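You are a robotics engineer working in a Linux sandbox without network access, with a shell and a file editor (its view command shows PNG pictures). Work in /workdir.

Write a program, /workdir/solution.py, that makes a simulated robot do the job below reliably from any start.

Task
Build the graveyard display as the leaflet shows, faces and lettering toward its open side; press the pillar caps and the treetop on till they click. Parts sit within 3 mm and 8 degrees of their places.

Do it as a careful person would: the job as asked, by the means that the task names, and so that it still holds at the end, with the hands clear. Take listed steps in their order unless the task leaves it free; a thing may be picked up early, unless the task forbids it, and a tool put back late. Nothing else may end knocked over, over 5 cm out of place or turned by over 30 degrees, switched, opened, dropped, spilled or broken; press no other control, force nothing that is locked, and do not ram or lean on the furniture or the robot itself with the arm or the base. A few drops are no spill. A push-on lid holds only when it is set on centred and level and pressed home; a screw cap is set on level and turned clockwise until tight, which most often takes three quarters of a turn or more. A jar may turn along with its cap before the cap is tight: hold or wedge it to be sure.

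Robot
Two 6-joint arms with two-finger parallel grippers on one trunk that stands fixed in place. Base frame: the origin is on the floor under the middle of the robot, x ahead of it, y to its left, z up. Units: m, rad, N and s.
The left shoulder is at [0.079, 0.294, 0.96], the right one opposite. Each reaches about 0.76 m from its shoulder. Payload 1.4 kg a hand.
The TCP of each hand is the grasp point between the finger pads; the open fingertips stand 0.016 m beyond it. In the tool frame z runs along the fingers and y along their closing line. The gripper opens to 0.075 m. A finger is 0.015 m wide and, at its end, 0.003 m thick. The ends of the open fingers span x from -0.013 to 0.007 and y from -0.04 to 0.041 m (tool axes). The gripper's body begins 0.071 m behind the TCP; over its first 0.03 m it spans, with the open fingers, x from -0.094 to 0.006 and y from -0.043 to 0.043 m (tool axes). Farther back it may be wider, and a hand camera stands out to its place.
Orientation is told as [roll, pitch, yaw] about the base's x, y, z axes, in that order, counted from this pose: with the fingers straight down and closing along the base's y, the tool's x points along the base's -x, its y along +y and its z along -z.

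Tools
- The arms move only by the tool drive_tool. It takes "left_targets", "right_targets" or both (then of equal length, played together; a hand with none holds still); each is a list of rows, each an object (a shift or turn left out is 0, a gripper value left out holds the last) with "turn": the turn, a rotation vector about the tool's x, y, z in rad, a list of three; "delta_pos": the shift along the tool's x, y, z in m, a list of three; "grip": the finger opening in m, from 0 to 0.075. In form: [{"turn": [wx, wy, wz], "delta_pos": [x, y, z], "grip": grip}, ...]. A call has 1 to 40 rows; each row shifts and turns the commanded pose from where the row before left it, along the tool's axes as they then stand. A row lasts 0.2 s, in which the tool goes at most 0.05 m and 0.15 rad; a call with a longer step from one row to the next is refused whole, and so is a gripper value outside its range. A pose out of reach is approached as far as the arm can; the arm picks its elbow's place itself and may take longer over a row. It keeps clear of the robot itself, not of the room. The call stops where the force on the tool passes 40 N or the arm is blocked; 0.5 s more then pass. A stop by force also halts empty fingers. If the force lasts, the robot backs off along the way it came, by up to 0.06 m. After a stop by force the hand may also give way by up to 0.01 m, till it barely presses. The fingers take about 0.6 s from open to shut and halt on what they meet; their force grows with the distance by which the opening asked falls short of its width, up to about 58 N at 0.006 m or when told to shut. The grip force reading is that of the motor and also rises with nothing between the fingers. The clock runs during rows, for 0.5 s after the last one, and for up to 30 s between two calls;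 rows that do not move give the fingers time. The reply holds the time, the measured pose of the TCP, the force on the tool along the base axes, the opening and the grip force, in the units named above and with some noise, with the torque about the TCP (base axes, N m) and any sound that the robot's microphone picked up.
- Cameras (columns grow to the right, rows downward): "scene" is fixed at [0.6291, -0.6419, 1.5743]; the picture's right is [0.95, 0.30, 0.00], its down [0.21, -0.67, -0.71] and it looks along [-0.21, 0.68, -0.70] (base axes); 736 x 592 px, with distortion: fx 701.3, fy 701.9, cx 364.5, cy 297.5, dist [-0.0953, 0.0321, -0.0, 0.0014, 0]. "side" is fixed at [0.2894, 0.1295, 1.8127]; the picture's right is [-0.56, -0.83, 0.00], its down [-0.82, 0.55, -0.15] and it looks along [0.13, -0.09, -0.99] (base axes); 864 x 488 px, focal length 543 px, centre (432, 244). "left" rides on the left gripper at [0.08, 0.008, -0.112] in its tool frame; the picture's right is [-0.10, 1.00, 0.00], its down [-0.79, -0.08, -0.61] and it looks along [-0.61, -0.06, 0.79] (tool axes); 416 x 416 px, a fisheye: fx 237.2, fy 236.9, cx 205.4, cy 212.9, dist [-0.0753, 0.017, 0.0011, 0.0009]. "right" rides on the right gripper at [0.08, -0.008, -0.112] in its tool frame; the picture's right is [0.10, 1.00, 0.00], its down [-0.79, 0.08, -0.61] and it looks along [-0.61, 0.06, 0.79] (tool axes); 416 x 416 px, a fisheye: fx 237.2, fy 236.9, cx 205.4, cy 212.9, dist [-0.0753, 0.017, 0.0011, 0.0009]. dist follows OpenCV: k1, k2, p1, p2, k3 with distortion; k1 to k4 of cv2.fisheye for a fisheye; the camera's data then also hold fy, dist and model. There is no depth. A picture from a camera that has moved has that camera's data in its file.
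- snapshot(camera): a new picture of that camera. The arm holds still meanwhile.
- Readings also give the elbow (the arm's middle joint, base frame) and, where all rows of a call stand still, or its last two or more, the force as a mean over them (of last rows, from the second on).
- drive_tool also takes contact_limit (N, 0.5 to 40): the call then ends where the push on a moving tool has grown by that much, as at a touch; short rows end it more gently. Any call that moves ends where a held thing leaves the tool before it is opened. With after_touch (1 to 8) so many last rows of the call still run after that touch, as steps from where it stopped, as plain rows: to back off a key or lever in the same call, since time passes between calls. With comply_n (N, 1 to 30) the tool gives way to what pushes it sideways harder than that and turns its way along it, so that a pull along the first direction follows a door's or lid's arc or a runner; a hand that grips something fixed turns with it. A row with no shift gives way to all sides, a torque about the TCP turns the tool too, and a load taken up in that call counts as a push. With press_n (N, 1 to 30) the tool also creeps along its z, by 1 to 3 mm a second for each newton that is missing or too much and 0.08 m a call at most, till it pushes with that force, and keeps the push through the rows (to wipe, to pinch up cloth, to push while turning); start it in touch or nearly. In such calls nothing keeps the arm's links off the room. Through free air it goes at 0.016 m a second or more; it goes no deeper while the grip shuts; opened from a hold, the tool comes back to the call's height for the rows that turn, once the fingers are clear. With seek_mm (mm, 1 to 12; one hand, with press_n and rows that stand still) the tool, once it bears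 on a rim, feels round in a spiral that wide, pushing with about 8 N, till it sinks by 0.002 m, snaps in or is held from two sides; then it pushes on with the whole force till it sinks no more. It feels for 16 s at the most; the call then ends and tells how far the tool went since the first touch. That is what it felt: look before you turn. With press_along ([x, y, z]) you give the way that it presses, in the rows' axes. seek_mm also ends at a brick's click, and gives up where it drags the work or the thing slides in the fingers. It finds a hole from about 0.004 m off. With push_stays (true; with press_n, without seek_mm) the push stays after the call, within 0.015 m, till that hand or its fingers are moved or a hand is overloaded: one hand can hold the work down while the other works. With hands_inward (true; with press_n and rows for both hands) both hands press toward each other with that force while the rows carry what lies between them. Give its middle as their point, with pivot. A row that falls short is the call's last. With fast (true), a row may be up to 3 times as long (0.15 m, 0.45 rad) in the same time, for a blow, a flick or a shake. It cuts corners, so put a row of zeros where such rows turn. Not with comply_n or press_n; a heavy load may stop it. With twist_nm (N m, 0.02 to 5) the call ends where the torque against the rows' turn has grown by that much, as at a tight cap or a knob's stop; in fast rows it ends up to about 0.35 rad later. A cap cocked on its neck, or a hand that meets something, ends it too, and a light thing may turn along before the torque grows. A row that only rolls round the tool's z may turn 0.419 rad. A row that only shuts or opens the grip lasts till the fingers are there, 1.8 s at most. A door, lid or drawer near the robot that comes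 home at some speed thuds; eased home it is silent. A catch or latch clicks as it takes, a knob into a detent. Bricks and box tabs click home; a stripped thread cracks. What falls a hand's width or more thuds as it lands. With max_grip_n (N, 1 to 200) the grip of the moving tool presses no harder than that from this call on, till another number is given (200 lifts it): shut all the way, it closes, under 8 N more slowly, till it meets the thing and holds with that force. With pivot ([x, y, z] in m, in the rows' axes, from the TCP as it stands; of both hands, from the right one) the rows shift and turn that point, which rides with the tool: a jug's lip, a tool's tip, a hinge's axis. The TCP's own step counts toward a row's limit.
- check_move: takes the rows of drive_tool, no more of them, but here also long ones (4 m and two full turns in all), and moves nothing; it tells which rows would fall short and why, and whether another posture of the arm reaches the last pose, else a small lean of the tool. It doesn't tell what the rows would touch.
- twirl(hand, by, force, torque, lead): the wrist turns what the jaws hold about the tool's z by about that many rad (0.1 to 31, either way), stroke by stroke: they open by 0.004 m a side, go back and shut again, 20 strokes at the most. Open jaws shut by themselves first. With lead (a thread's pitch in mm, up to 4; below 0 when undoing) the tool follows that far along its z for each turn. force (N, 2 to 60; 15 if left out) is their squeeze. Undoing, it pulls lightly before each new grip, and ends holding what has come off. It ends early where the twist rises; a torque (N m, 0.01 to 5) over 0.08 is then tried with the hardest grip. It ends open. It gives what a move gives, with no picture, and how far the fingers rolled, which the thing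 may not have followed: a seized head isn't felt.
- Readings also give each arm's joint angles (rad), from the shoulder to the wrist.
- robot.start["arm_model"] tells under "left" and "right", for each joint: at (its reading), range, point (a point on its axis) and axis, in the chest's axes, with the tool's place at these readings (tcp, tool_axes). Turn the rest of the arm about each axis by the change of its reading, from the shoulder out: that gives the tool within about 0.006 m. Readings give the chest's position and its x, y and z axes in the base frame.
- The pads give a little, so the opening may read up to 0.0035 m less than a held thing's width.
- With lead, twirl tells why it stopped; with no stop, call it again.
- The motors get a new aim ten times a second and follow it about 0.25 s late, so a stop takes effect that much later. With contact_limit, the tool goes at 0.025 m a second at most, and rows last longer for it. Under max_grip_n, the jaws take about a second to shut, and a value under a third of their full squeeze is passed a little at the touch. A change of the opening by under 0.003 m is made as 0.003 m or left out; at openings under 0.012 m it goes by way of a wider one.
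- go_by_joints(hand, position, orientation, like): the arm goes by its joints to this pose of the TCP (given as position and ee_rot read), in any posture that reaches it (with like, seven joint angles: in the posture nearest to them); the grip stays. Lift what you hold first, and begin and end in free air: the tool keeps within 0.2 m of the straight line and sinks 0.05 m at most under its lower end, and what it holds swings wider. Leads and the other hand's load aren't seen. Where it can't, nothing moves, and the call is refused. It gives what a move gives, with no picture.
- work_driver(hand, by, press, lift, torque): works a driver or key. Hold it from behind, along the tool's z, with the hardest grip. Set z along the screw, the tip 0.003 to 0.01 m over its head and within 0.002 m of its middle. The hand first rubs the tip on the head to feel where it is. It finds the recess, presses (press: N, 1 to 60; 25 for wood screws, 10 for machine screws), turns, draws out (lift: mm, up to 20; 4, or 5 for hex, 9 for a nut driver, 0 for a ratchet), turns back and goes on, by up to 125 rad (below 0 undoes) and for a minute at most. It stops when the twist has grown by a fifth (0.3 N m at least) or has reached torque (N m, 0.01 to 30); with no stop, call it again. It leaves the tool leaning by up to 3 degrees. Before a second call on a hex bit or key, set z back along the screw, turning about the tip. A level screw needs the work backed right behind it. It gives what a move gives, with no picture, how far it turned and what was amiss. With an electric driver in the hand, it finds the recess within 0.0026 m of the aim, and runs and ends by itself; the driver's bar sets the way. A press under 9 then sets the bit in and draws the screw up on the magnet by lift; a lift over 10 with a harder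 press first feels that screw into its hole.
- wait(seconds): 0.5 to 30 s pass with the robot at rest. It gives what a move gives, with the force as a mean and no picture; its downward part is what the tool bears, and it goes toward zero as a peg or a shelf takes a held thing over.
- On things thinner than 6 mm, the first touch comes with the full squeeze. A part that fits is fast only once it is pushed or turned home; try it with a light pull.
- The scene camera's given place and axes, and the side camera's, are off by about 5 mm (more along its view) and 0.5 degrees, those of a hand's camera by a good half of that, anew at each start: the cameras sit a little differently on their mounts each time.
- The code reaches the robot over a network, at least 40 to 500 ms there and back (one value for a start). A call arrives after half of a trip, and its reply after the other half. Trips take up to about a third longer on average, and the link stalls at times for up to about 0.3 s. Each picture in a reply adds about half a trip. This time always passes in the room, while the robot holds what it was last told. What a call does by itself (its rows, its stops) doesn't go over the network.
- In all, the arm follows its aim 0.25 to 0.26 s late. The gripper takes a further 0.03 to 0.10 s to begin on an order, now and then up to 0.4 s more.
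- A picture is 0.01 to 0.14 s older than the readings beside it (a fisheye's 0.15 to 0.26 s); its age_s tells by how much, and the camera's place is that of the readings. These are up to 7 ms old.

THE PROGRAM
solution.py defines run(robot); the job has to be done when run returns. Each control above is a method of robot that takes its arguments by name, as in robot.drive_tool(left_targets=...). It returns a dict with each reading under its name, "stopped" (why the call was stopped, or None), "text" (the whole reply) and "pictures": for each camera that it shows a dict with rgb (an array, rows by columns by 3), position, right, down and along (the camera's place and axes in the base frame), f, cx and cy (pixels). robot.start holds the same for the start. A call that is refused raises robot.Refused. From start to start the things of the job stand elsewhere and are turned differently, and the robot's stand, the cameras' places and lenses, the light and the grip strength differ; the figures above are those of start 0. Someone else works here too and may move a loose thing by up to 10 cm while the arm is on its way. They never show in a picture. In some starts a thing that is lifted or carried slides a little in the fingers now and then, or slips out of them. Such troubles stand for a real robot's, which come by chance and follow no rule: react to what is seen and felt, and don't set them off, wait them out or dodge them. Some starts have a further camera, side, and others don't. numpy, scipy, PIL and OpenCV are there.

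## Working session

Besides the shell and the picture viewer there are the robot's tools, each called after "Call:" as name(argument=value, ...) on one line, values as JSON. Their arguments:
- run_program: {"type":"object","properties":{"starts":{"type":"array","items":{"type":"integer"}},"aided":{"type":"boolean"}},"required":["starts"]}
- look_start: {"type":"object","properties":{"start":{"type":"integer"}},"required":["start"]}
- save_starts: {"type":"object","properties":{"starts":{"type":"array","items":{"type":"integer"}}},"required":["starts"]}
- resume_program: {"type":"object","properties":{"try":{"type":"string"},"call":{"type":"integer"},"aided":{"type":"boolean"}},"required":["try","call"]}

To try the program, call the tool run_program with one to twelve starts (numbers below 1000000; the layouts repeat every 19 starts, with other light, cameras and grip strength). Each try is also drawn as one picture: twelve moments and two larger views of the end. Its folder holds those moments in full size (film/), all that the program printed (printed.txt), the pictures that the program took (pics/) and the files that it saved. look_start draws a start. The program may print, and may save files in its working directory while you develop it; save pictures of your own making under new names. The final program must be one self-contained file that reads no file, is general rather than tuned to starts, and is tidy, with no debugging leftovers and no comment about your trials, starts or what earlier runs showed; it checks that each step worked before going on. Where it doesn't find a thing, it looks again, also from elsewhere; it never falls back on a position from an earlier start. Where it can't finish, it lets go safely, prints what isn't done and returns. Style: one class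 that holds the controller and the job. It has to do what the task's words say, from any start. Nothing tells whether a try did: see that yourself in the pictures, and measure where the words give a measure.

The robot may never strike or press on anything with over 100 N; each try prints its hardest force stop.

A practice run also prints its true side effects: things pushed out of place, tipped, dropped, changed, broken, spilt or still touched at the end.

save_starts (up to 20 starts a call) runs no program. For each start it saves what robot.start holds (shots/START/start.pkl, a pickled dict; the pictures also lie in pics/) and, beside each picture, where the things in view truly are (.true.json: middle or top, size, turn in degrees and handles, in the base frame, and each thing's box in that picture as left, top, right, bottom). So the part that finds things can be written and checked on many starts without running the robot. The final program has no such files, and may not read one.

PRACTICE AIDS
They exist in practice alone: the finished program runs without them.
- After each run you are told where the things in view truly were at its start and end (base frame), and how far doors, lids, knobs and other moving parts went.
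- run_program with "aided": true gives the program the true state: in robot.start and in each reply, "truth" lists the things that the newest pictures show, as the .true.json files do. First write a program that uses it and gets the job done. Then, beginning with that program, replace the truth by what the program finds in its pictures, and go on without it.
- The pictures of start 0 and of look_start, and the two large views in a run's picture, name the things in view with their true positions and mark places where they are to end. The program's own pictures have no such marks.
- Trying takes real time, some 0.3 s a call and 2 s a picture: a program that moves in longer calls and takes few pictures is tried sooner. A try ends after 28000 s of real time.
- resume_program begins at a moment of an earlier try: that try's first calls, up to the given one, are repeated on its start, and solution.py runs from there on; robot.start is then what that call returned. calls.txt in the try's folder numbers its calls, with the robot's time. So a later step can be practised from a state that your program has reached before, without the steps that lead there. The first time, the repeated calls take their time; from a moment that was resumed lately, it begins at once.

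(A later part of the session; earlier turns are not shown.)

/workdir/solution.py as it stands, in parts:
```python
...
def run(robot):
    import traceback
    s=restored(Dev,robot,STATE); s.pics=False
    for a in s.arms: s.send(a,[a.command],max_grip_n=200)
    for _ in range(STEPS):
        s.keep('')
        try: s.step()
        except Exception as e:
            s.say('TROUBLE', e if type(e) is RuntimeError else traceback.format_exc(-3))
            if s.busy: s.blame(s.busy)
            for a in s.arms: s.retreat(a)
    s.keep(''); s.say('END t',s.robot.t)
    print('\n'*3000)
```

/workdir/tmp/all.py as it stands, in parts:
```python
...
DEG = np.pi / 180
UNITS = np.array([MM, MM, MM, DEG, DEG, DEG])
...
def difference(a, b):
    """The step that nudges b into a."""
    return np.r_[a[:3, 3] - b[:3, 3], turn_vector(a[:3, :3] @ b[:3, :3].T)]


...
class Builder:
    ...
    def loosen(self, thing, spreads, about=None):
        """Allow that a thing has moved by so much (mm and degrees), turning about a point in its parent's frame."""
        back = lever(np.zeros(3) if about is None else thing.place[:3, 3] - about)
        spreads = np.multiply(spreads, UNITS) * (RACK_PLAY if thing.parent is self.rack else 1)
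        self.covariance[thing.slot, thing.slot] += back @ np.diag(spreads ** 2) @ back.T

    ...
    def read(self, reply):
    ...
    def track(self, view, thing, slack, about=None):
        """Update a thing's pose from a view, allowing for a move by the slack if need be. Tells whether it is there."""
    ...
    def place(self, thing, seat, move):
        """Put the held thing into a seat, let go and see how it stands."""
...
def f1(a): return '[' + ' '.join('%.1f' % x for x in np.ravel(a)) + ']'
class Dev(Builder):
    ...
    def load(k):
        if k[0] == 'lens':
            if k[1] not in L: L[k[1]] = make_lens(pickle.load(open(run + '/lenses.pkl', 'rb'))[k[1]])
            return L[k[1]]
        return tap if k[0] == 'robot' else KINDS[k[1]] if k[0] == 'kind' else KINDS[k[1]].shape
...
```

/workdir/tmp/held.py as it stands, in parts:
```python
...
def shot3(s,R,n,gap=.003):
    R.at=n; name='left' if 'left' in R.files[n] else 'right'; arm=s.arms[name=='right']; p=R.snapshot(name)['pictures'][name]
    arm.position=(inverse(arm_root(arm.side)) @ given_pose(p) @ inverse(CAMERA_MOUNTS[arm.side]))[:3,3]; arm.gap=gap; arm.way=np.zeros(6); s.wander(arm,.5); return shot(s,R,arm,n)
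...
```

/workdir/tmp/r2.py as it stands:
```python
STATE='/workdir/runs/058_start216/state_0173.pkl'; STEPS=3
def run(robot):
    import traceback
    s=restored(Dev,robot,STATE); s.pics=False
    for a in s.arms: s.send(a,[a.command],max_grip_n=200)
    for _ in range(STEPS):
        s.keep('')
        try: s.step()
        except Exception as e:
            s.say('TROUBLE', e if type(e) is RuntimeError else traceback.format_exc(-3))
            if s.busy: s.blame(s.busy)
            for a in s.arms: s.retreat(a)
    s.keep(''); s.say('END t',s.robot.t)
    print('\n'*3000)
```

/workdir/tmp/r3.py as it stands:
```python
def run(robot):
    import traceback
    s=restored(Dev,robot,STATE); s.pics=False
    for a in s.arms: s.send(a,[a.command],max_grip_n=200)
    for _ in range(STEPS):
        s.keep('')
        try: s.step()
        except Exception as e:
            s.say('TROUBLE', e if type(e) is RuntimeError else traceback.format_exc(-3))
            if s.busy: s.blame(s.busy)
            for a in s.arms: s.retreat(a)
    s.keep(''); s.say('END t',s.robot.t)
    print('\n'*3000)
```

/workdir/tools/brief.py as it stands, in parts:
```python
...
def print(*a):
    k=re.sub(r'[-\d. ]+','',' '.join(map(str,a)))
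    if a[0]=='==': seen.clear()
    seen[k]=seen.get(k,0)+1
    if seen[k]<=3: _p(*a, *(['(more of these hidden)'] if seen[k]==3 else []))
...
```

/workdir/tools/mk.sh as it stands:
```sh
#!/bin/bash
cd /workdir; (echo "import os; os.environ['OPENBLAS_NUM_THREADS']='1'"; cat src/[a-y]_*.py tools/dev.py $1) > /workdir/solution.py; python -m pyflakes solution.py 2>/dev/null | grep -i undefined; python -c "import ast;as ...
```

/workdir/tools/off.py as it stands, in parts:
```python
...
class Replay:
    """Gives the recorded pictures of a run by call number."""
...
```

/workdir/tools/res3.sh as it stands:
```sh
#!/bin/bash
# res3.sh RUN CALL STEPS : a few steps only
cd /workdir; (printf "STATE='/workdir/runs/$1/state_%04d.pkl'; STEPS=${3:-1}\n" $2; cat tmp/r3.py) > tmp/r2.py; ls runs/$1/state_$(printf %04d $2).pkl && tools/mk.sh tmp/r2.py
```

Call:
resume_program(try="058_start216", call=173)

```text
start 216: the program ran to its end; ended at 633 s after 91 calls; force stops 0; side effects: none; picture: runs/062_start216/film.png
truly, at the start (base frame, m): display plinth middle [0.609, 0.001, 0.753], turned -40.0 degrees; stone pillar middle [0.35, 0.056, 0.772], turned 129.0 degrees; stone pillar middle [0.537, 0.31, 0.772], turned -75.0 degrees; stone pillar middle [0.496, -0.08, 0.772], turned -39.0 degrees; stone pillar middle [0.377, 0.105, 0.772], turned 14.0 degrees; fence panel middle [0.516, 0.17, 0.766], turned -45.0 degrees; fence panel middle [0.489, 0.143, 0.766], turned -45.0 degrees; fence panel middle [0.462, 0.116, 0.766], turned -45.0 degrees; headstone middle [0.564, 0.166, 0.767], turned 111.0 degrees; stone cross middle [0.771, -0.135, 0.773], turned -45.0 degrees; tree trunk middle [0.81, -0.173, 0.78], turned -45.0 degrees; moss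 mound middle [0.427, -0.088, 0.753], turned -79.0 degrees; orange model pumpkin middle [0.559, -0.238, 0.755], turned 52.0 degrees; yellow model pumpkin middle [0.621, -0.224, 0.752], turned 99.0 degrees; model ghost middle [0.448, 0.022, 0.76], turned 160.0 degrees; tiny doll middle [0.581, -0.19, 0.762], turned 87.0 degrees
truly, at the end (base frame, m): display plinth middle [0.487, -0.086, 0.753], turned -42.0 degrees; stone pillar middle [0.35, 0.056, 0.772], turned 129.0 degrees; stone pillar middle [0.537, 0.31, 0.772], turned -75.0 degrees; stone pillar middle [0.658, -0.298, 0.772], turned -90.0 degrees; stone pillar middle [0.377, 0.105, 0.772], turned 14.0 degrees; fence panel middle [0.516, 0.17, 0.766], turned -45.0 degrees; fence panel middle [0.489, 0.143, 0.766], turned -45.0 degrees; fence panel middle [0.462, 0.116, 0.766], turned -45.0 degrees; headstone middle [0.564, 0.166, 0.767], turned 111.0 degrees; stone cross middle [0.394, 0.035, 0.744], turned -33.0 degrees; tree trunk middle [0.81, -0.173, 0.78], turned -45.0 degrees; moss mound middle [0.492, -0.086, 0.757], turned 138.0 degrees; orange model pumpkin middle [0.513, -0.119, 0.771], turned -95.0 degrees; yellow model pumpkin middle [0.432, -0.093, 0.768], turned 138.0 degrees; model ghost middle [0.287, 0.053, 0.76], turned -15.0 degrees; tiny doll middle [0.581, -0.19, 0.762], turned 87.0 degrees
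```

```bash
cd /workdir && grep -v '^$' runs/062_start216/printed.txt | grep -v "^[0-9]*   \(rack\|stand\|opinion\) " | cut -c1-170 | head -70; echo; grep -n "PLAN\|TROUBLE\|PLACED" runs/058_start214/printed.txt | grep -B2 -A2 TROUBLE | cut -c1-150;  echo; grep -n "PLAN\|TROUBLE\|PLACED" runs/058_start217/printed.txt | grep -B2 -A2 TROUBLE | cut -c1-150
```

```text
175 PLAN t458 cpu3 cross [773.9 -139.7] right cost 9.7 to cross tilts 69 68 w12 z53 lean True
177   cross q0.15 s3.6 b0.16 
179   landed [0.5 0.5 0.5 -0.1 -0.2 0.3] [-2.2 -1.0 -0.1]
180   ! stopped in row 1 (right hand): the held thing left the tool; the commanded pose is now the measured one ['stopped in row 1 (right hand): the held thing left the t
180   grip 11.9 of 12.0, 15.5 N
182   pull 2.50 11.40 13.50 [9.9 1.4 26.5 0.6 -3.7 0.1]
185   cross q0.20 s3.6 b1.00  held [54.0 0.0 29.0]
185 PLAN t482 cpu3 cross [776.4 -140.8] right cost 7.0 to cross tilts 68 64 w12 z52 lean False
187   plinth q0.15 s1.7 b0.65 
187   cross q0.24 s2.0 b1.00  held [52.1 0.0 30.7]
189   hover [-1.1 -0.5 8.4] aside [0.0 0.0] F 0.33
190   cross q0.22 s1.4 b1.00  held [52.2 0.0 30.5]
192   hover [-0.4 0.6 0.6] aside [0.0 0.0] F 0.4
193   try [4.0 2.0 -0.2] aside [0.0 0.0] F 1.2
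196   hover [-0.3 -0.6 0.7] aside [0.0 -0.5] F -0.2
197   try [3.3 1.7 -0.5] aside [0.0 -0.5] F 1.6
200   hover [0.3 -1.1 0.2] aside [0.2 0.2] F 0.0
201   try [4.4 0.6 -0.4] aside [0.2 0.2] F 1.5
204   hover [1.2 1.8 0.9] aside [0.5 0.8] F 0.3
205   try [2.0 2.7 -1.0] aside [0.5 0.8] F 1.9
208   hover [0.5 0.5 1.1] aside [0.2 0.5] F 0.6
209   try [2.6 1.2 -0.6] aside [0.2 0.5] F 1.3
212   hover [-0.3 -0.4 7.3] aside [0.0 0.0] F 0.46
213   cross q0.21 s0.8 b1.00  held [51.8 0.1 30.7]
215   hover [1.0 0.3 0.3] aside [0.2 0.2] F -0.1
216   try [3.0 2.1 -0.2] aside [0.2 0.2] F 1.0
219   hover [-0.6 -0.7 0.9] aside [-0.2 -0.2] F 0.9
220   try [2.5 0.5 -0.6] aside [-0.2 -0.2] F 2.2
223   hover [-1.2 1.3 -0.0] aside [0.0 1.0] F 0.4
224   try [1.7 1.8 -0.6] aside [0.0 1.0] F 3.9
227   hover [1.0 0.4 0.4] aside [0.2 1.0] F 0.5
228   try [3.0 1.8 -0.7] aside [0.2 1.0] F 2.4
231   hover [1.1 0.9 1.2] aside [0.0 1.0] F 0.1
232   try [2.6 1.9 -0.6] aside [0.0 1.0] F 2.5
235   hover [-0.2 -1.2 7.0] aside [-0.5 -1.5] F 0.52
236   cross q0.21 s0.7 b1.00  held [51.8 0.3 30.6]
238   hover [0.2 -0.1 0.4] aside [0.0 -0.5] F 0.4
239   try [2.2 1.3 -0.3] aside [0.0 -0.5] F 3.2
242   hover [-1.9 -1.2 0.4] aside [-0.5 -1.5] F 0.4
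243   try [1.0 -0.3 -0.1] aside [-0.5 -1.5] F 0.8
246   hover [-1.0 -2.1 0.4] aside [-0.5 -1.8] F 0.4
247   try [1.9 -0.4 -0.2] aside [-0.5 -1.8] F 2.2
250   hover [0.2 1.9 1.2] aside [0.0 1.5] F -0.2
251   try [3.2 3.0 -0.4] aside [0.0 1.5] F 1.4
254   hover [0.4 -1.7 0.4] aside [0.0 -1.5] F 1.3
255   try [2.0 0.5 -0.4] aside [0.0 -1.5] F 2.6
256 TROUBLE the cross does not go in
257 PLAN t620 cpu5 aside cross [544.8 -92.1] right cost 3.8 to [395.6 16.0] tilts 62 63 w12 z52 lean False
259   cross q0.17 s2.3 b1.00  held [51.8 0.4 30.5]
263   cross q1.04 s2.7 b0.04 
263 TROUBLE the cross is not where it was
264 END t 632.6

172:193 PLACED cross [0.0 0.1 0.2 -0.6 0.3 -1.4] True
177:195 PLAN t422 cpu43 headstone [715.7 -251.9] right cost 6.3 to headstone tilts 45 45 w10 z42 lean True
221:274 TROUBLE the headstone does not go in
223:275 PLAN t560 cpu46 aside headstone [483.5 22.0] right cost 0.8 to [464.0 -225.5] tilts 52 53 w10 z42 lean False
226:281 PLAN t573 cpu47 headstone [467.2 -227.1] right cost 1.7 to headstone tilts 30 30 w10 z28 lean False
--
700:705 PLAN t1373 cpu120 treetop [405.4 -118.3] right cost 9.8 to [452.7 -148.4] tilts 14 14 w17 z6 lean False
708:721 PLAN t1414 cpu122 treetop [453.7 -146.4] left cost 5.7 to treetop tilts 37 48 w17 z4 lean False
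756:799 TROUBLE the treetop does not go in
827:808 PLACED front right cap [0.4 0.0 0.5 0.7 -0.3 -0.1] True 3 3
828:808 PLACED front left cap [0.5 0.1 0.8 -0.1 0.0 -0.0] True 3 3
--
866:834 PLACED doll [-0.0 -0.1 -0.0 0.6 0.2 0.6] True
867:834 PLAN t1635 cpu143 treetop [437.9 192.0] left cost 6.0 to treetop tilts 36 48 w17 z4 lean False
915:910 TROUBLE the treetop does not go in
992:919 PLACED front right cap [0.1 -0.0 0.8 0.9 -0.8 -0.1] True 4 4
993:919 PLACED front left cap [0.5 0.2 1.2 2.1 1.8 -0.0] True 4 4

603:543 PLAN t1198 cpu103 front right cap [394.5 -160.6] right cost 1.6 to front right cap tilts 10 10 w23 z7 lean False
628:573 PLACED front right cap [0.2 -0.1 0.3 -0.2 -0.3 -0.3] True
629:573 TROUBLE no way to move the treetop
631:573 PLAN t1256 cpu113 treetop [631.9 -87.1] right cost 39.8 to treetop tilts 20 76 w17 z6 lean True
640:590 TROUBLE there is no room for the hand
642:591 PLAN t1302 cpu114 treetop [482.9 153.2] right cost 1.5 DUMP [410.9 -130.2 760.9]
645:597 PLAN t1316 cpu115 treetop [404.1 -128.4] right cost 5.9 to treetop tilts 19 60 w17 z6 lean False
```

```bash
cd /workdir && ls runs/062_start216/state_*; sed -n '177,232p' runs/058_start214/printed.txt | cut -c1-120;  sed -n '708,757p' runs/058_start214/printed.txt | cut -c1-120; tools/res3.sh 062_start216 185 1; sed -i 's/s.pics=False/s.pics=True/' solution.py
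```

```text
runs/062_start216/state_0175.pkl
runs/062_start216/state_0185.pkl
runs/062_start216/state_0257.pkl
runs/062_start216/state_0264.pkl
195 PLAN t422 cpu43 headstone [715.7 -251.9] right cost 6.3 to headstone tilts 45 45 w10 z42 lean True
197   headstone q0.14 s2.1 b0.44 
199   landed [0.2 -0.7 1.1 -0.1 -0.1 -0.1] [-2.9 0.3 0.8]
200   grip 9.4 of 10.0, 29.8 N
204   headstone q0.18 s1.9 b1.00  held [28.4 -0.0 40.3]
206   headstone q0.17 s2.5 b1.00  held [31.8 0.6 36.1]
206   plinth q0.17 s4.1 b0.73 
208   hover [-2.0 -0.9 6.3] aside [0.0 0.0] F 0.24
209   plinth q0.13 s2.9 b0.71 
211   hover [0.6 -0.3 -0.5] aside [0.0 0.0] F 0.8
212   try [0.7 0.7 -1.6] aside [0.0 0.0] F 2.2
215   hover [0.6 0.5 -0.9] aside [-0.2 0.5] F 0.2
216   try [-0.1 0.9 -1.3] aside [-0.2 0.5] F 2.1
219   hover [0.3 0.0 0.4] aside [-0.2 -0.5] F 0.3
220   try [-0.1 0.3 -1.6] aside [-0.2 -0.5] F 3.5
223   hover [-0.1 -1.6 -0.4] aside [0.0 -1.2] F 0.0
224   try [0.4 -0.7 -1.6] aside [0.0 -1.2] F 2.0
227   hover [-0.1 2.4 0.2] aside [-0.5 1.8] F -0.3
228   try [-0.6 2.6 -1.3] aside [-0.5 1.8] F 3.0
231   hover [0.9 -0.4 5.9] aside [-0.8 1.0] F -0.13
232   headstone q0.19 s3.0 b1.00  held [32.0 -0.2 36.4]
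232   plinth q0.14 s1.3 b0.72 
234   hover [0.6 -1.6 1.2] aside [0.5 -1.8] F 0.7
235   try [-0.1 -1.3 -1.6] aside [0.5 -1.8] F 2.8
238   hover [-0.6 1.9 -0.4] aside [-0.2 1.5] F -0.2
239   try [-1.3 2.4 -0.9] aside [-0.2 1.5] F 2.6
242   hover [1.6 0.9 2.1] aside [0.2 1.2] F 1.1
243   try [2.8 3.4 1.9] aside [0.2 1.2] F 0.7
246   hover [-1.8 2.1 1.4] aside [0.0 1.2] F -0.3
249   hover [-0.3 1.4 1.2] aside [0.0 1.2] F 0.0
250   try [-0.5 2.6 0.7] aside [0.0 1.2] F 1.9
253   hover [0.8 -3.3 9.0] aside [0.8 -2.3] F -0.03
254   headstone q0.22 s2.7 b1.00  held [31.8 0.1 36.2]
254   plinth q0.14 s1.9 b0.73 
256   hover [0.3 0.5 1.7] aside [0.2 1.0] F -0.2
257   try [-1.2 2.9 -1.1] aside [0.2 1.0] F 0.2
260   hover [0.5 -0.1 1.5] aside [1.0 -1.2] F 0.3
261   try [0.3 0.4 1.1] aside [1.0 -1.2] F 2.6
264   hover [1.3 -2.1 2.0] aside [1.0 -1.5] F -0.2
265   try [4.9 -0.3 1.8] aside [1.0 -1.5] F 2.6
268   hover [0.4 1.6 1.8] aside [0.5 1.8] F 0.7
269   try [-0.6 2.8 0.9] aside [0.5 1.8] F 1.5
272   hover [1.6 -1.2 1.9] aside [1.0 -1.0] F 0.1
273   try [6.4 1.7 1.8] aside [1.0 -1.0] F 3.5
274 TROUBLE the headstone does not go in
Setback: the headstone does not go in.
275 PLAN t560 cpu46 aside headstone [483.5 22.0] right cost 0.8 to [464.0 -225.5] tilts 52 53 w10 z42 lean False
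277   headstone q0.32 s2.2 b1.00  held [32.0 0.4 36.1]
281   headstone q0.19 s2.1 b0.57 
281 PLAN t573 cpu47 headstone [467.2 -227.1] right cost 1.7 to headstone tilts 30 30 w10 z28 lean False
283   headstone q0.07 s2.3 b0.70 
285   landed [-0.8 1.3 2.0 -0.2 -0.5 -0.3] [-1.0 0.2 -0.2]
288   landed [-1.4 -0.5 0.1 -0.2 -0.3 -0.1] [-1.6 -0.1 1.1]
289   grip 9.4 of 10.0, 54.2 N
291   headstone q0.14 s2.4 b1.00  held [12.7 0.0 34.5]
293   headstone q0.14 s1.3 b1.00  held [11.1 0.0 34.6]
721 PLAN t1414 cpu122 treetop [453.7 -146.4] left cost 5.7 to treetop tilts 37 48 w17 z4 lean False
724   treetop q0.29 s3.2 b0.88 
726   landed [0.1 -0.1 -1.0 0.3 -0.5 0.4] [-3.1 1.5 0.3]
727   grip 16.0 of 17.0, 55.0 N
729   treetop q0.75 s1.9 b1.00  held [-3.3 -0.0 14.9]
731   treetop q0.38 s1.5 b1.00  held [-2.6 -0.1 15.0]
731   plinth q0.26 s3.2 b0.45 
731   trunk q0.13 s2.4 b0.67 
733   hover [-2.5 3.0 4.5] aside [0.0 0.0] F 0.63
734   treetop q0.28 s1.0 b1.00  held [-2.3 -0.2 15.2]
734   plinth q0.25 s1.8 b0.39 
734   trunk q0.14 s0.3 b0.76 
737   hover [1.2 -2.0 1.9] aside [0.0 0.0] F 1.0
740   hover [0.7 -0.0 2.7] aside [0.0 0.0] F 0.4
741   try [1.1 -1.2 -2.4] aside [0.0 0.0] F 5.6
744   hover [-0.3 0.2 1.0] aside [-0.2 0.0] F -0.1
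745   try [0.4 -0.7 -1.2] aside [-0.2 0.0] F 4.7
748   hover [0.8 0.3 3.4] aside [0.0 0.2] F -0.2
749   try [2.8 -2.6 -0.5] aside [0.0 0.2] F 4.9
752   hover [0.3 -1.5 2.8] aside [-0.5 0.0] F 0.6
753   try [0.7 -1.1 -1.0] aside [-0.5 0.0] F 5.0
756   hover [-0.5 -0.4 9.2] aside [-0.5 0.2] F 0.69
757   treetop q0.24 s0.9 b1.00  held [-1.6 -0.1 14.3]
757   plinth q0.26 s1.9 b0.41 
757   trunk q0.14 s0.8 b0.72 
759   hover [-0.2 0.5 1.3] aside [-0.2 0.0] F 0.7
760   try [0.4 -0.6 -1.0] aside [-0.2 0.0] F 5.0
763   hover [-2.4 1.8 0.0] aside [-0.5 0.0] F 0.3
766   hover [-0.4 -1.4 1.1] aside [-0.5 0.0] F 0.4
767   try [-0.3 -1.9 -1.5] aside [-0.5 0.0] F 4.6
770   hover [-0.6 -0.5 1.8] aside [-0.5 0.2] F 0.4
771   try [0.2 -1.5 -1.5] aside [-0.5 0.2] F 4.5
774   hover [0.1 1.0 1.3] aside [0.0 0.8] F 1.0
775   try [2.4 -1.7 -0.7] aside [0.0 0.8] F 2.8
778   hover [-0.6 0.3 7.2] aside [-0.8 0.2] F 0.68
779   treetop q0.23 s0.4 b1.00  held [-1.6 -0.2 14.3]
779   plinth q0.25 s1.6 b0.39 
779   trunk q0.11 s0.8 b0.73 
781   hover [1.0 -1.0 1.8] aside [0.5 0.5] F 0.9
782   try [1.1 -1.2 -1.4] aside [0.5 0.5] F 5.5
785   hover [0.7 0.8 1.6] aside [0.5 0.5] F 0.1
786   try [1.2 1.7 -0.4] aside [0.5 0.5] F 4.0
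789   hover [-0.7 -0.9 1.3] aside [-0.8 0.2] F 0.6
790   try [-0.8 -0.8 -2.0] aside [-0.8 0.2] F 5.7
793   hover [-0.4 0.5 1.0] aside [-0.8 0.5] F 0.4
794   try [-0.4 0.6 -1.6] aside [-0.8 0.5] F 3.5
797   hover [1.7 0.0 0.7] aside [1.2 0.2] F 0.8
798   try [2.4 -0.9 -0.9] aside [1.2 0.2] F 4.5
799 TROUBLE the treetop does not go in
Setback: the treetop does not go in.
runs/062_start216/state_0185.pkl
```

Call:
resume_program(try="062_start216", call=185, aided=true)

```text
start 216: the program ran to its end; ended at 622 s after 74 calls; force stops 0; side effects: yard cross is still touched; picture: runs/063_start216/film.png
truly, at the start (base frame, m): display plinth middle [0.609, 0.001, 0.753], turned -40.0 degrees; stone pillar middle [0.35, 0.056, 0.772], turned 129.0 degrees; stone pillar middle [0.537, 0.31, 0.772], turned -75.0 degrees; stone pillar middle [0.496, -0.08, 0.772], turned -39.0 degrees; stone pillar middle [0.377, 0.105, 0.772], turned 14.0 degrees; fence panel middle [0.516, 0.17, 0.766], turned -45.0 degrees; fence panel middle [0.489, 0.143, 0.766], turned -45.0 degrees; fence panel middle [0.462, 0.116, 0.766], turned -45.0 degrees; headstone middle [0.564, 0.166, 0.767], turned 111.0 degrees; stone cross middle [0.771, -0.135, 0.773], turned -45.0 degrees; tree trunk middle [0.81, -0.173, 0.78], turned -45.0 degrees; moss mound middle [0.427, -0.088, 0.753], turned -79.0 degrees; orange model pumpkin middle [0.559, -0.238, 0.755], turned 52.0 degrees; yellow model pumpkin middle [0.621, -0.224, 0.752], turned 99.0 degrees; model ghost middle [0.448, 0.022, 0.76], turned 160.0 degrees; tiny doll middle [0.581, -0.19, 0.762], turned 87.0 degrees
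truly, at the end (base frame, m): display plinth middle [0.487, -0.086, 0.753], turned -42.0 degrees; stone pillar middle [0.35, 0.056, 0.772], turned 129.0 degrees; stone pillar middle [0.537, 0.31, 0.772], turned -75.0 degrees; stone pillar middle [0.658, -0.298, 0.772], turned -90.0 degrees; stone pillar middle [0.377, 0.105, 0.772], turned 14.0 degrees; fence panel middle [0.516, 0.17, 0.766], turned -45.0 degrees; fence panel middle [0.489, 0.143, 0.766], turned -45.0 degrees; fence panel middle [0.462, 0.116, 0.766], turned -45.0 degrees; headstone middle [0.564, 0.166, 0.767], turned 111.0 degrees; stone cross middle [0.54, -0.09, 0.849], turned -24.0 degrees; tree trunk middle [0.81, -0.173, 0.78], turned -45.0 degrees; moss mound middle [0.492, -0.086, 0.757], turned 138.0 degrees; orange model pumpkin middle [0.514, -0.118, 0.771], turned -95.0 degrees; yellow model pumpkin middle [0.433, -0.093, 0.768], turned 139.0 degrees; model ghost middle [0.287, 0.053, 0.76], turned -15.0 degrees; tiny doll middle [0.581, -0.19, 0.762], turned 87.0 degrees
```

```bash
cd /workdir && grep -v '^$' runs/063_start216/printed.txt | grep -v "^[0-9]*   \(rack\|stand\|opinion\) " | cut -c1-170 | head -40; ls runs/063_start216/ runs/063_start216/pics
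```

```text
187 PLAN t485 cpu1 cross [776.3 -140.9] right cost 7.0 to cross tilts 68 64 w12 z52 lean False
189   plinth q0.15 s1.7 b0.63 
189   cross q0.24 s2.1 b1.00 err[1.3 2.8 -0.2] held [52.1 0.0 30.5]
191   hover [-0.7 -2.0 7.5] aside [0.0 0.0] F 0.51
192   cross q0.23 s1.1 b1.00 err[0.9 2.6 0.0] held [52.1 0.0 30.4]
194   hover [-0.1 0.3 0.6] aside [0.0 0.0] F 0.6
195   try [3.7 2.1 -0.3] aside [0.0 0.0] F 1.8
198   hover [0.2 -1.4 1.1] aside [-0.2 -0.8] F 0.4
199   try [3.2 0.5 -0.4] aside [-0.2 -0.8] F 1.4
202   hover [0.7 0.3 0.9] aside [0.0 0.0] F 0.6
203   try [2.6 2.3 -0.8] aside [0.0 0.0] F 1.9
206   hover [-0.6 -0.7 0.8] aside [-0.5 -0.5] F -0.4
207   try [2.8 2.8 -0.5] aside [-0.5 -0.5] F 2.2
210   hover [-0.5 1.0 0.5] aside [0.2 1.0] F -0.4
211   try [1.9 2.9 -1.0] aside [0.2 1.0] F 1.0
214   hover [-0.4 1.3 6.7] aside [0.5 1.2] F 0.6
215   cross q0.21 s0.8 b1.00 err[0.5 1.9 -0.6] held [51.9 0.2 30.5]
217   hover [1.3 1.1 1.8] aside [0.5 1.0] F 0.8
218   try [3.3 3.6 -0.7] aside [0.5 1.0] F 3.4
221   hover [-0.5 -0.7 0.1] aside [0.2 -0.2] F 0.2
222   try [2.9 0.7 -0.5] aside [0.2 -0.2] F 1.7
225   hover [0.1 1.2 -0.4] aside [0.2 1.0] F 0.4
226   try [3.7 2.9 -0.7] aside [0.2 1.0] F 1.2
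229   hover [0.2 -0.2 0.4] aside [0.5 -0.2] F -0.1
230   try [3.4 0.9 -0.5] aside [0.5 -0.2] F 2.5
233   hover [0.9 1.7 -0.4] aside [0.5 1.5] F 0.5
234   try [3.6 3.9 -0.6] aside [0.5 1.5] F 2.0
237   hover [1.0 -1.0 6.4] aside [0.5 -0.8] F 0.4
238   cross q0.21 s0.6 b1.00 err[1.6 2.8 -0.4] held [51.9 0.3 30.4]
240   hover [0.5 0.4 1.2] aside [0.5 -0.5] F 0.5
241   try [4.2 2.1 -0.2] aside [0.5 -0.5] F 1.0
244   hover [0.3 -0.7 1.0] aside [0.5 -1.0] F 0.5
245   try [2.8 0.6 -0.7] aside [0.5 -1.0] F 3.3
248   hover [-0.3 -2.8 0.5] aside [-0.8 -1.8] F 0.2
249   try [3.9 0.2 0.0] aside [-0.8 -1.8] F 2.2
252   hover [-2.0 -1.7 1.1] aside [-1.0 -1.5] F 0.5
253   try [1.9 0.8 -0.2] aside [-1.0 -1.5] F 1.8
256   hover [0.7 -1.5 0.7] aside [0.5 -1.0] F 0.2
257   try [3.0 0.2 -0.2] aside [0.5 -1.0] F 1.4
258 TROUBLE the cross does not go in
runs/063_start216/:
189_cross.png
189_plinth.png
192_cross.png
215_cross.png
238_cross.png
calls.txt
film
film.png
lenses.pkl
moves.pkl
pics
printed.txt
solution.py
state_0187.pkl
state_0259.pkl

runs/063_start216/pics:
223_right.json
223_right.png
227_right.json
227_right.png
230_right.json
230_right.png
255_right.json
255_right.png
279_right.json
279_right.png
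```

```bash
cd /workdir && python - <<'E'
import cv2,numpy as np
a=cv2.imread('runs/063_start216/192_cross.png'); b=cv2.imread('runs/063_start216/pics/227_right.png')[::-1,::-1]; c=cv2.imread('runs/063_start216/pics/223_right.png')[::-1,::-1]
g=lambda im:(255*(im/255.)**.7).astype(np.uint8)
top=np.hstack([cv2.resize(g(x[40:330,60:350]),None,fx=2,fy=2,interpolation=cv2.INTER_CUBIC) for x in (c,b)])
a=cv2.resize(a,(top.shape[1],int(a.shape[0]*top.shape[1]/a.shape[1])))
cv2.imwrite('tmp/a.png',np.vstack([top,a]))
E
grep -n "cross" src/b_things.py
```

```text
33:def cross_shape():
183:    make_kind("cross", cross_shape(), 2, upright_pinches([26, 41, 51], 90, 8) + upright_pinches([26, 53], 0, 12)
215:    ("yellow pumpkin", -36, -42, 16), ("orange pumpkin", 42, -6, 16), ("mound", 4, 4, 4), ("cross", 42, 38, 4),
225:SLOTS += [make_seat(kind + " slot", kind, x, 0, 4, 9, base="stand") for kind, x in (("headstone", -51.9), ("cross", 7.5), ("trunk", 61.8))]
```

View /workdir/tmp/a.png

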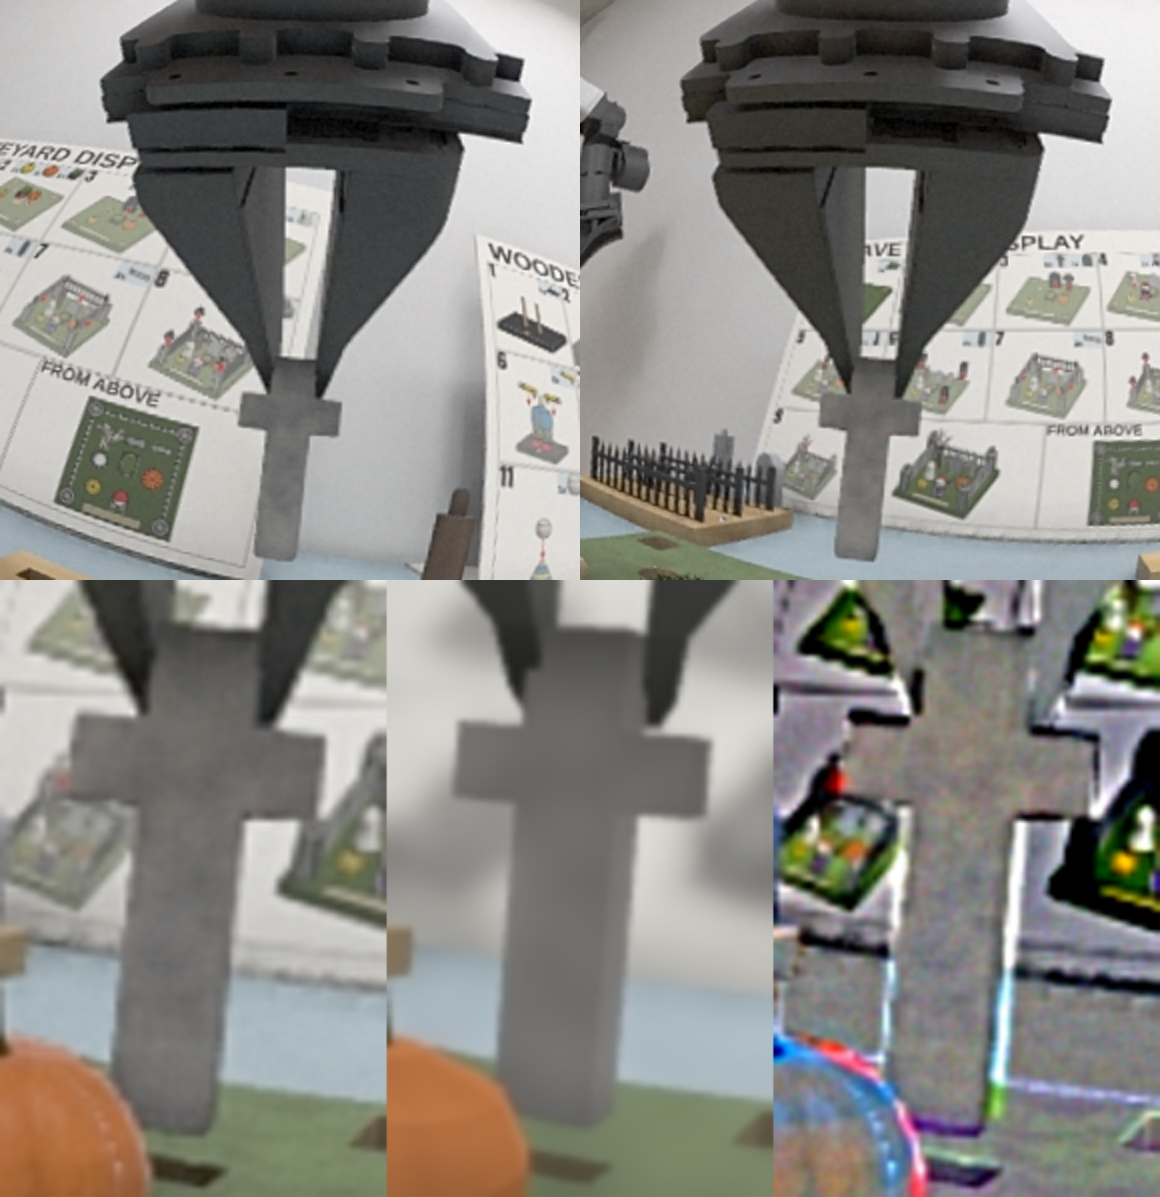

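```bash
cd /workdir && cat tools/off.py; cat tmp/held.py | head -60; grep -n "def model_spread" -A25 src/*.py | cut -d- -f3- | head -50
```

```text
# offline: exec(open('tools/off.py').read()); s=load('034_start1')
import os,glob,sys
os.environ['OPENBLAS_NUM_THREADS']='1'
exec(compile(''.join(open(f).read() for f in sorted(glob.glob('/workdir/src/[a-y]_*.py'))+['/workdir/tools/dev.py']),'/workdir/tmp/all.py','exec'))
open('/workdir/tmp/all.py','w').write(''.join(open(f).read() for f in sorted(glob.glob('/workdir/src/[a-y]_*.py'))+['/workdir/tools/dev.py']))
class NoRobot:
    start={}
    class Refused(Exception): pass
def load(run,n=None):
    fs=sorted(glob.glob(f'/workdir/runs/{run}/state_*.pkl')); f=fs[-1] if n is None else [x for x in fs if int(x[-8:-4])<=n][-1]
    print(f); return restored(Dev,NoRobot(),f)
import json
class Replay:
    """Gives the recorded pictures of a run by call number."""
    start={}
    class Refused(Exception): pass
    def __init__(s,run):
        d='/workdir/runs/'+run; snaps=[int(l.split()[0]) for l in open(d+'/calls.txt') if 'snapshot' in l]
        fs=[f for f in sorted(glob.glob(d+'/pics/*.png'),key=lambda f:int(f.split('/')[-1].split('_')[0]) if f.split('/')[-1][0].isdigit() else 0) if '/000_' not in f and '_end' not in f]
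        s.files=dict(zip(snaps[-len(fs):],fs)); s.at=0
    def snapshot(s,camera):
        f=s.files[s.at]; p=json.load(open(f[:-4]+'.json')); p['rgb']=cv2.imread(f)[...,::-1]; s.last=p
        if 'centre' in p: p['cx'],p['cy']=p['centre']
        return {'pictures':{camera:p}}
def shot(s,R,arm,n):
    s.robot.r=R; R.at=n; s.robot.n=n-1; return s.snapshot(arm)
def shot2(s,R,n):
    R.at=n; name='left' if 'left' in R.files[n] else 'right'; arm=s.arms[name=='right']; p=R.snapshot(name)['pictures'][name]
    arm.position=(inverse(arm_root(arm.side)) @ given_pose(p) @ inverse(CAMERA_MOUNTS[arm.side]))[:3,3]; arm.gap=.075; arm.way=np.zeros(6); s.wander(arm,.3); return shot(s,R,arm,n)
def true_of(st,word):
    T=json.load(open(glob.glob(f'/workdir/shots/{st}/pics/*scene.true.json')[0])); T=T['things'] if isinstance(T,dict) else T
    return [t for t in T if word in t['name']]
exec(open('/workdir/tools/off.py').read())
def shot3(s,R,n,gap=.003):
    R.at=n; name='left' if 'left' in R.files[n] else 'right'; arm=s.arms[name=='right']; p=R.snapshot(name)['pictures'][name]
    arm.position=(inverse(arm_root(arm.side)) @ given_pose(p) @ inverse(CAMERA_MOUNTS[arm.side]))[:3,3]; arm.gap=gap; arm.way=np.zeros(6); s.wander(arm,.5); return shot(s,R,arm,n)
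def hold(s,R,n,tilt,x=0):
    v=shot3(s,R,n); arm=v.arm; t=min(s.all('fence'),key=lambda t:norm(s.where(t)[:3,3]-s.where(arm)[:3,3]))
    held=pose((x,0,.039),hand_turn(0,tilt*DEG))@pose(-PAD_SPOTS[0])
    s.reset(t,arm,inverse(held),(1.5,.25,2.5,.7,4,.7),PAD_SPOTS[0]); arm.held=t; arm.pinch=PAD_SPOTS[0]; return arm,t
def tell(s,arm,t):
    p=t.place; print('   -> in-plane %.1f'%(np.arctan2(-p[0,2],-p[2,2])/DEG), 'pinch in fence', f1(apply(inverse(p),arm.pinch)*1e3), 'sd',f1(np.sqrt(np.diag(s.covariance[t.slot,t.slot]))/UNITS))
src/c_vision.py:262:def model_spread(thing, place):
    """Covariance of the error that a thing's imperfect model leaves in its fitted pose."""
    middle = apply(place, thing.shape.middle)
    rough, radius = thing.kind.rough, thing.shape.radius
    spread = np.diag([(0.8 * rough) ** 2] * 3 + [(2 * rough / radius) ** 2] * 3)
    spread[:3, :3] += np.outer(middle, middle) * (3 * rough / radius) ** 2
    if thing.kind.turns == ROUND:
        spread[3:, 3:] += np.outer(place[:3, 2], place[:3, 2]) * 100
    if thing.kind.name == "fence":
        near_post = min(apply(place, [(-0.06, 0, 0.022), (0.06, 0, 0.022)]), key=norm)
        edge_on = np.exp(-(place[:3, 1] @ middle / norm(middle) / 0.3) ** 2)
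        swing = lever(middle - near_post)[:, 3:] @ place[:3, 1] * 0.3 * edge_on
        spread += np.outer(swing, swing)
    back = lever(place[:3, 3] - middle)
    return back @ spread @ back.T


def sighting(origin, frame, place, information, pull=np.zeros(6)):
    """Evidence on a frame's pose as seen from origin, taken at a pose near the true one."""
    return Record(origin=origin, frame=frame, place=place, information=information, pull=pull)
```

```bash
cd /workdir && cat > tmp/t240.py <<'E'
exec(open('/workdir/tmp/held.py').read())
os.chdir('/workdir/tmp/out')
import copy
def test(run,state,n,slacks,gap):
    R=Replay(run)
    for sl in slacks:
        s=load(run,state); s.pics=False; arm=[a for a in s.arms if a.held][0]; t=arm.held; P=t.place.copy()
        for k in n:
            v=shot3(s,R,k,gap)
            if k==n[0]: s.loosen(t,sl,arm.pinch)
            s.track(v,t,np.zeros(6),arm.pinch)
        d=difference(t.place,P); print(sl,'own-frame turn',f1(P[:3,:3].T@d[3:]/DEG),'foot',f1(P[:3,:3].T@d[:3]*1e3),'sd',f1(np.sqrt(np.diag(s.covariance[t.slot,t.slot]))/UNITS))
print(Replay('063_start216').files)
test('063_start216',187,[189,192],[(0.1,)*6,(1.5,1,1.5,4,4,4),(2,1,2,10,10,10)],.0114)
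E
python tmp/t240.py 2>&1 | cut -c1-200
```

```text
{185: '/workdir/runs/063_start216/pics/223_right.png', 189: '/workdir/runs/063_start216/pics/227_right.png', 192: '/workdir/runs/063_start216/pics/230_right.png', 215: '/workdir/runs/063_start216/pics
/workdir/runs/063_start216/state_0187.pkl
189   cross q0.24 s2.1 b1.00  held [52.0 0.1 30.5]
192   cross q0.23 s1.3 b1.00  held [52.1 0.0 30.4]
(0.1, 0.1, 0.1, 0.1, 0.1, 0.1) own-frame turn [0.7 0.2 -2.0] foot [-0.1 -0.1 0.1] sd [0.5 0.3 1.2 0.6 0.5 0.4]
/workdir/runs/063_start216/state_0187.pkl
189   cross q0.25 s1.0 b1.00  held [52.0 0.1 30.5]
192   cross q0.23 s1.4 b1.00  held [52.4 0.2 29.9]
(1.5, 1, 1.5, 4, 4, 4) own-frame turn [0.4 0.6 -3.6] foot [-0.2 -0.7 0.2] sd [0.6 0.3 1.4 0.7 0.6 0.6]
/workdir/runs/063_start216/state_0187.pkl
189   cross q0.25 s0.7 b1.00  held [52.0 0.1 30.5]
192   cross q0.24 s1.4 b1.00  held [52.4 0.1 29.7]
(2, 1, 2, 10, 10, 10) own-frame turn [0.4 0.6 -3.8] foot [-0.1 -0.8 0.2] sd [0.6 0.3 1.5 0.7 0.6 0.6]
```

```bash
cd /workdir && sed -n '/^def match/,/^def model_spread/p' src/c_vision.py; sed -n '/^def cross_shape/,/^def /p' src/b_things.py; sed -n 170,232p src/b_things.py
```

```text
def match(view, bodies, box, levels):
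    """Nudge the bodies that have a prior (mean pose and information) until their drawing fits the view.

    levels lists the extra blur of each round, in pixels. Each such body gets its evidence."""
    lens = view.lens
    area = np.s_[box[1]:box[3], box[0]:box[2]]
    sharp = view.image[area]
    usable = view.usable[area].astype(np.float32)
    palette = make_palette(bodies, view)
    for extra in levels:
        image = blurred(sharp, extra) if extra else sharp
        nearness, faces = draw(lens, bodies, box, fine=extra < 1.2)
        copy = imitate(image, usable, faces, palette, np.hypot(lens.blur, extra), 3.0 + 3 * extra,
                       3 if palette.light is None else 1, freedom=1 / (1 + extra * extra))
        for index, body in enumerate(bodies):
            if body.prior is None:
                continue
            normal, pull = pose_equations(lens, box, nearness, faces, palette, copy, index, body.place[:3, 3])
            trust = 0.05 / (1 + extra)
            keep = np.linalg.inv(np.eye(6) + 0.7 * trust * normal @ body.roughness(body.place))
            information = 0.35 * trust * (keep @ normal + normal @ keep.T)
            body.evidence = Record(place=body.place, information=information, pull=trust * keep @ pull)
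            mean, firmness = body.prior
            step = np.linalg.solve(information + firmness, body.evidence.pull + firmness @ difference(mean, body.place))
            limit = (1.5 + 1.5 * extra) * norm(body.place[:3, 3]) / lens.fx
            moved = norm(np.cross(step[:3], body.place[:3, 3])) / norm(body.place[:3, 3])
            body.place = nudged(body.place, step * min(1.0, limit / (moved + 0.5 * body.shape.radius * norm(step[3:]) + 1e-9)))
    copy.faces, copy.palette, copy.box = faces, palette, box
    return copy


def model_spread(thing, place):
def cross_shape():
    return model([solid(block(0, 0, 12, 8, 0, 57.5), "stone"), solid(block(0, 0, 28, 8, 37, 46), "stone")])


def trunk_shape():
    return [((0, 0, z), yaw, width) for z in heights]


KINDS = {kind.name: kind for kind in [
    make_kind("plinth", plinth_shape(), 1, [((*(a + b) / 2, 24), np.arctan2(*(b - a)[::-1]) / DEG, norm(b - a) + 5.4)
                                            for a, b in zip(PEGS, PEGS[1:])], rough=0.08),
    make_kind("rack", rack_shape(), 2), make_kind("stand", stand_shape(), 1), make_kind("leaflet", leaflet_shape(), 1),
    make_kind("yellow pumpkin", pumpkin_shape("yellow", (7.5, 9.8, 11.3, 11.2, 9.2, 5), 18.3, 23.6), ROUND,
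              upright_pinches([8], None, 23), [X, (1, 0, -1)], 20, rough=0.4),
    make_kind("orange pumpkin", pumpkin_shape("orange", (8, 12.3, 14.7, 14.6, 12, 5), 23.5, 28.8), ROUND,
              upright_pinches([11], None, 30), [X, (1, 0, -1)], 20, rough=0.4),
    make_kind("mound", mound_shape(), 2, upright_pinches([10, 19.5], 0, 24) + upright_pinches([10, 19.5], 90, 32),
              [X, Y, -Z], 20, rough=0.3),
    make_kind("cross", cross_shape(), 2, upright_pinches([26, 41, 51], 90, 8) + upright_pinches([26, 53], 0, 12)
              + [((0, y, 41.5), 0, 28) for y in (0, -3, 3)], [Y], tips=[((0, 0, 53.5), 0, 12), ((0, 0, 53.5), 90, 8)]),
    make_kind("headstone", headstone_shape(), 1, upright_pinches([28, 42], 90, 10) + upright_pinches([22], 0, 30)
              + [((0, y, 34), 0, 30) for y in (0, -3, 3)],
              [X, -X, Y, -Y], face=[([(x, -5, z) for x in np.arange(-9, 10, 1.5) for z in (38.5, 41, 43.5)],
                                     [(x, -5, z) for x in np.arange(-8, 9, 2) for z in (21, 24, 47.5)], -Y, 0.16)]),
    make_kind("doll", doll_shape(), 1, upright_pinches([15.5], None, 22), [X, -X, -Y, (0, 1, 0.2)],
              bulk=model([solid(lathe([(11.5, 0), (11.5, 20), (10, 38), (5, 45)], sides=16), "dress"),
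                          solid(block(0, -10, 21, 16, 0, 7), "white")]), rough=0.5, vivid=0.5),
    make_kind("ghost", ghost_shape(), 1, upright_pinches([12, 20], None, 22), [X, -X, Y, -Y], rough=0.4,
              face=[([(x, y, z)], [(0.9 * x, 0.9 * y, z + 4.5), (x, y, z - 4.5), (x - 3.8, y + 1, z), (x + 3.8, y + 1, z)],
                     np.array([x, y, 2]) / norm([x, y, 2]), 0.6)
                    for x, y, z in ((-3.85, -8.9, 28.9), (3.85, -8.9, 28.9), (0, -10.3, 21.9))]),
    make_kind("trunk", trunk_shape(), ROUND, upright_pinches([26, 40, 54], None, 14), [X],
              tips=[((0, 0, 57.5), None, 12.3), ((0, 0, 64.5), None, 5.6)]),
    make_kind("pillar", pillar_shape(), 4, upright_pinches([24, 37, 49], 0, 18), [X],
              tips=[((0, 0, 53.5), 0, 18), ((0, 0, 53.5), 45, 25)]),
    make_kind("fence", fence_shape(), 2, [((x, 0, 39), 90, 4) for x in (0, -30, 30)], [Y],
              bulk=model([solid(block(0, 0, 125, 4, 0, 44), "iron")]), rough=0.12),
    make_kind("cap", cap_shape(), ROUND, upright_pinches([7], None, 23.4), [X, (0.9, 0, -0.42)], 30),
    make_kind("treetop", treetop_shape(), 1, upright_pinches([6], None, 17),
              [(-0.06, -0.99, 0.1), (0.89, 0.44, 0.1), (-0.8, 0.6, 0.1)], rough=0.4)]}


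def make_seat(name, kind, x, y, z, depth, yaw=0, on=(), base="plinth"):
    """A place for a part on a base: how deep the part goes in, and the seats whose parts carry it."""
    return Record(name=name, kind=KINDS[kind], place=pose(np.array([x, y, z]) * MM, rot_z(yaw * DEG)),
                  depth=depth * MM, on=on, base=base, clicks=kind in ("cap", "treetop"))


CORNERS = {"back left": (-68, 68), "back right": (68, 68), "front left": (-68, -68), "front right": (68, -68)}
SEATS = [make_seat(kind, kind, x, y, z, 12 if z == 4 else 11) for kind, x, y, z in (
    ("yellow pumpkin", -36, -42, 16), ("orange pumpkin", 42, -6, 16), ("mound", 4, 4, 4), ("cross", 42, 38, 4),
    ("headstone", 4, 38, 4), ("doll", 6, -46, 16), ("ghost", -38, -2, 16), ("trunk", -36, 36, 4))]
SEATS += [make_seat(corner + " pillar", "pillar", x, y, 4, 12) for corner, (x, y) in CORNERS.items()]
SEATS += [make_seat("back fence", "fence", 0, 68, 16, 45.5, 0, ("back left pillar", "back right pillar")),
          make_seat("left fence", "fence", -68, 0, 16, 45.5, 90, ("front left pillar", "back left pillar")),
          make_seat("right fence", "fence", 68, 0, 16, 45.5, 90, ("front right pillar", "back right pillar"))]
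SEATS += [make_seat(corner + " cap", "cap", x, y, 61.5, 7.2, 0, (corner + " pillar",)) for corner, (x, y) in CORNERS.items()]
SEATS += [make_seat("treetop", "treetop", -36, 36, 65.4, 9.6, 0, ("trunk",))]

SLOTS = [make_seat(f"slot {k + 2}", "fence", 0, k * 38.2, 4, 10.6, base="rack") for k in (-1, 0, 1)]
SLOTS += [make_seat(kind + " slot", kind, x, 0, 4, 9, base="stand") for kind, x in (("headstone", -51.9), ("cross", 7.5), ("trunk", 61.8))]

SEAT_DOUBT = np.array([1, 1, 1.5, 2.5, 2.5, 4])
RACK_PLAY = np.array([1.5, 0.5, 0, 2, 0, 0.2])
STAND_ON_BENCH = pose((0.3885, 0.003, 0))
LANDMARKS = dotted(model([solid(block(215, -85, 680, 330, -1, 0), "table"), BENCH.solids[2]] + KINDS["rack"].shape.solids
                         + moved(KINDS["stand"].shape.solids, STAND_ON_BENCH)), 2400)
LEAFLET_FOOT = dotted(model([solid([(i * 210, j + 35 * k, 99 * k) for i in (-1, 1) for j in (0, 1) for k in (0, 1)], "paper")]), 1500)
```

```bash
cd /workdir && cat tools/pic.py | head -20; ls runs | grep -E "_start(7|26|102|121|140|159|216)$" | tr '\n' ' '; for r in $(ls runs | grep -E "_start(7|26|102|121|140|159|216)$"); do echo -n "$r: "; grep -h "is built\|Not done" runs/$r/printed.txt | cut -c1-80; echo; done | grep -v '^$'; python tools/pic.py 058_start214 731 734 757 779
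```

```text
import sys,glob,cv2,numpy as np
sys.path.insert(0,'/workdir/tools'); from tile import tile
# pic.py RUN call... : the pictures taken at these calls (snapshot calls), cropped
d='/workdir/runs/'+sys.argv[1]; snaps=[int(l.split()[0]) for l in open(d+'/calls.txt') if 'snapshot' in l]
fs=[f for f in sorted(glob.glob(d+'/pics/*.png'),key=lambda f:int(f.split('/')[-1].split('_')[0]) if f.split('/')[-1][0].isdigit() else 0) if '/000_' not in f and '_end' not in f]
full='full' in sys.argv; snaps=snaps[-len(fs):]; ims=[]; names=[]
for n in [int(x) for x in sys.argv[2:] if x!='full']:
    k=int(np.argmin(np.abs(np.array(snaps)-n))); im=cv2.imread(fs[k])[::-1,::-1]
    im=im if full else cv2.resize(im[120:340,100:320],None,fx=1.5,fy=1.5,interpolation=cv2.INTER_CUBIC)
    ims.append((255*(im/255.)**.7).astype('uint8')); names.append(str(snaps[k]))
print(len(fs),len(snaps)); cv2.imwrite('/workdir/tmp/a.png',tile(ims,4 if not full else 3,names))
016_start7 033_start7 045_start102 047_start121 047_start140 047_start159 048_start121 049_start121 050_start121 051_start121 052_start121 053_start121 058_start216 062_start216 063_start216 016_start7: 
033_start7: 
045_start102: Not done: trunk, back left pillar, back right pillar, front left pillar, front r
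047_start121: Not done: left fence, right fence, back left cap, back right cap, front left cap
047_start140: Not done: right fence, back left cap, back right cap, front left cap, front righ
047_start159: Not done: trunk, back left pillar, back right pillar, front left pillar, front r
048_start121: 
049_start121: 
050_start121: 
051_start121: 
052_start121: 
053_start121: 
058_start216: Not done: cross, headstone, doll, ghost, trunk, back left pillar, back right pil
062_start216: 
063_start216: 
212 212
```

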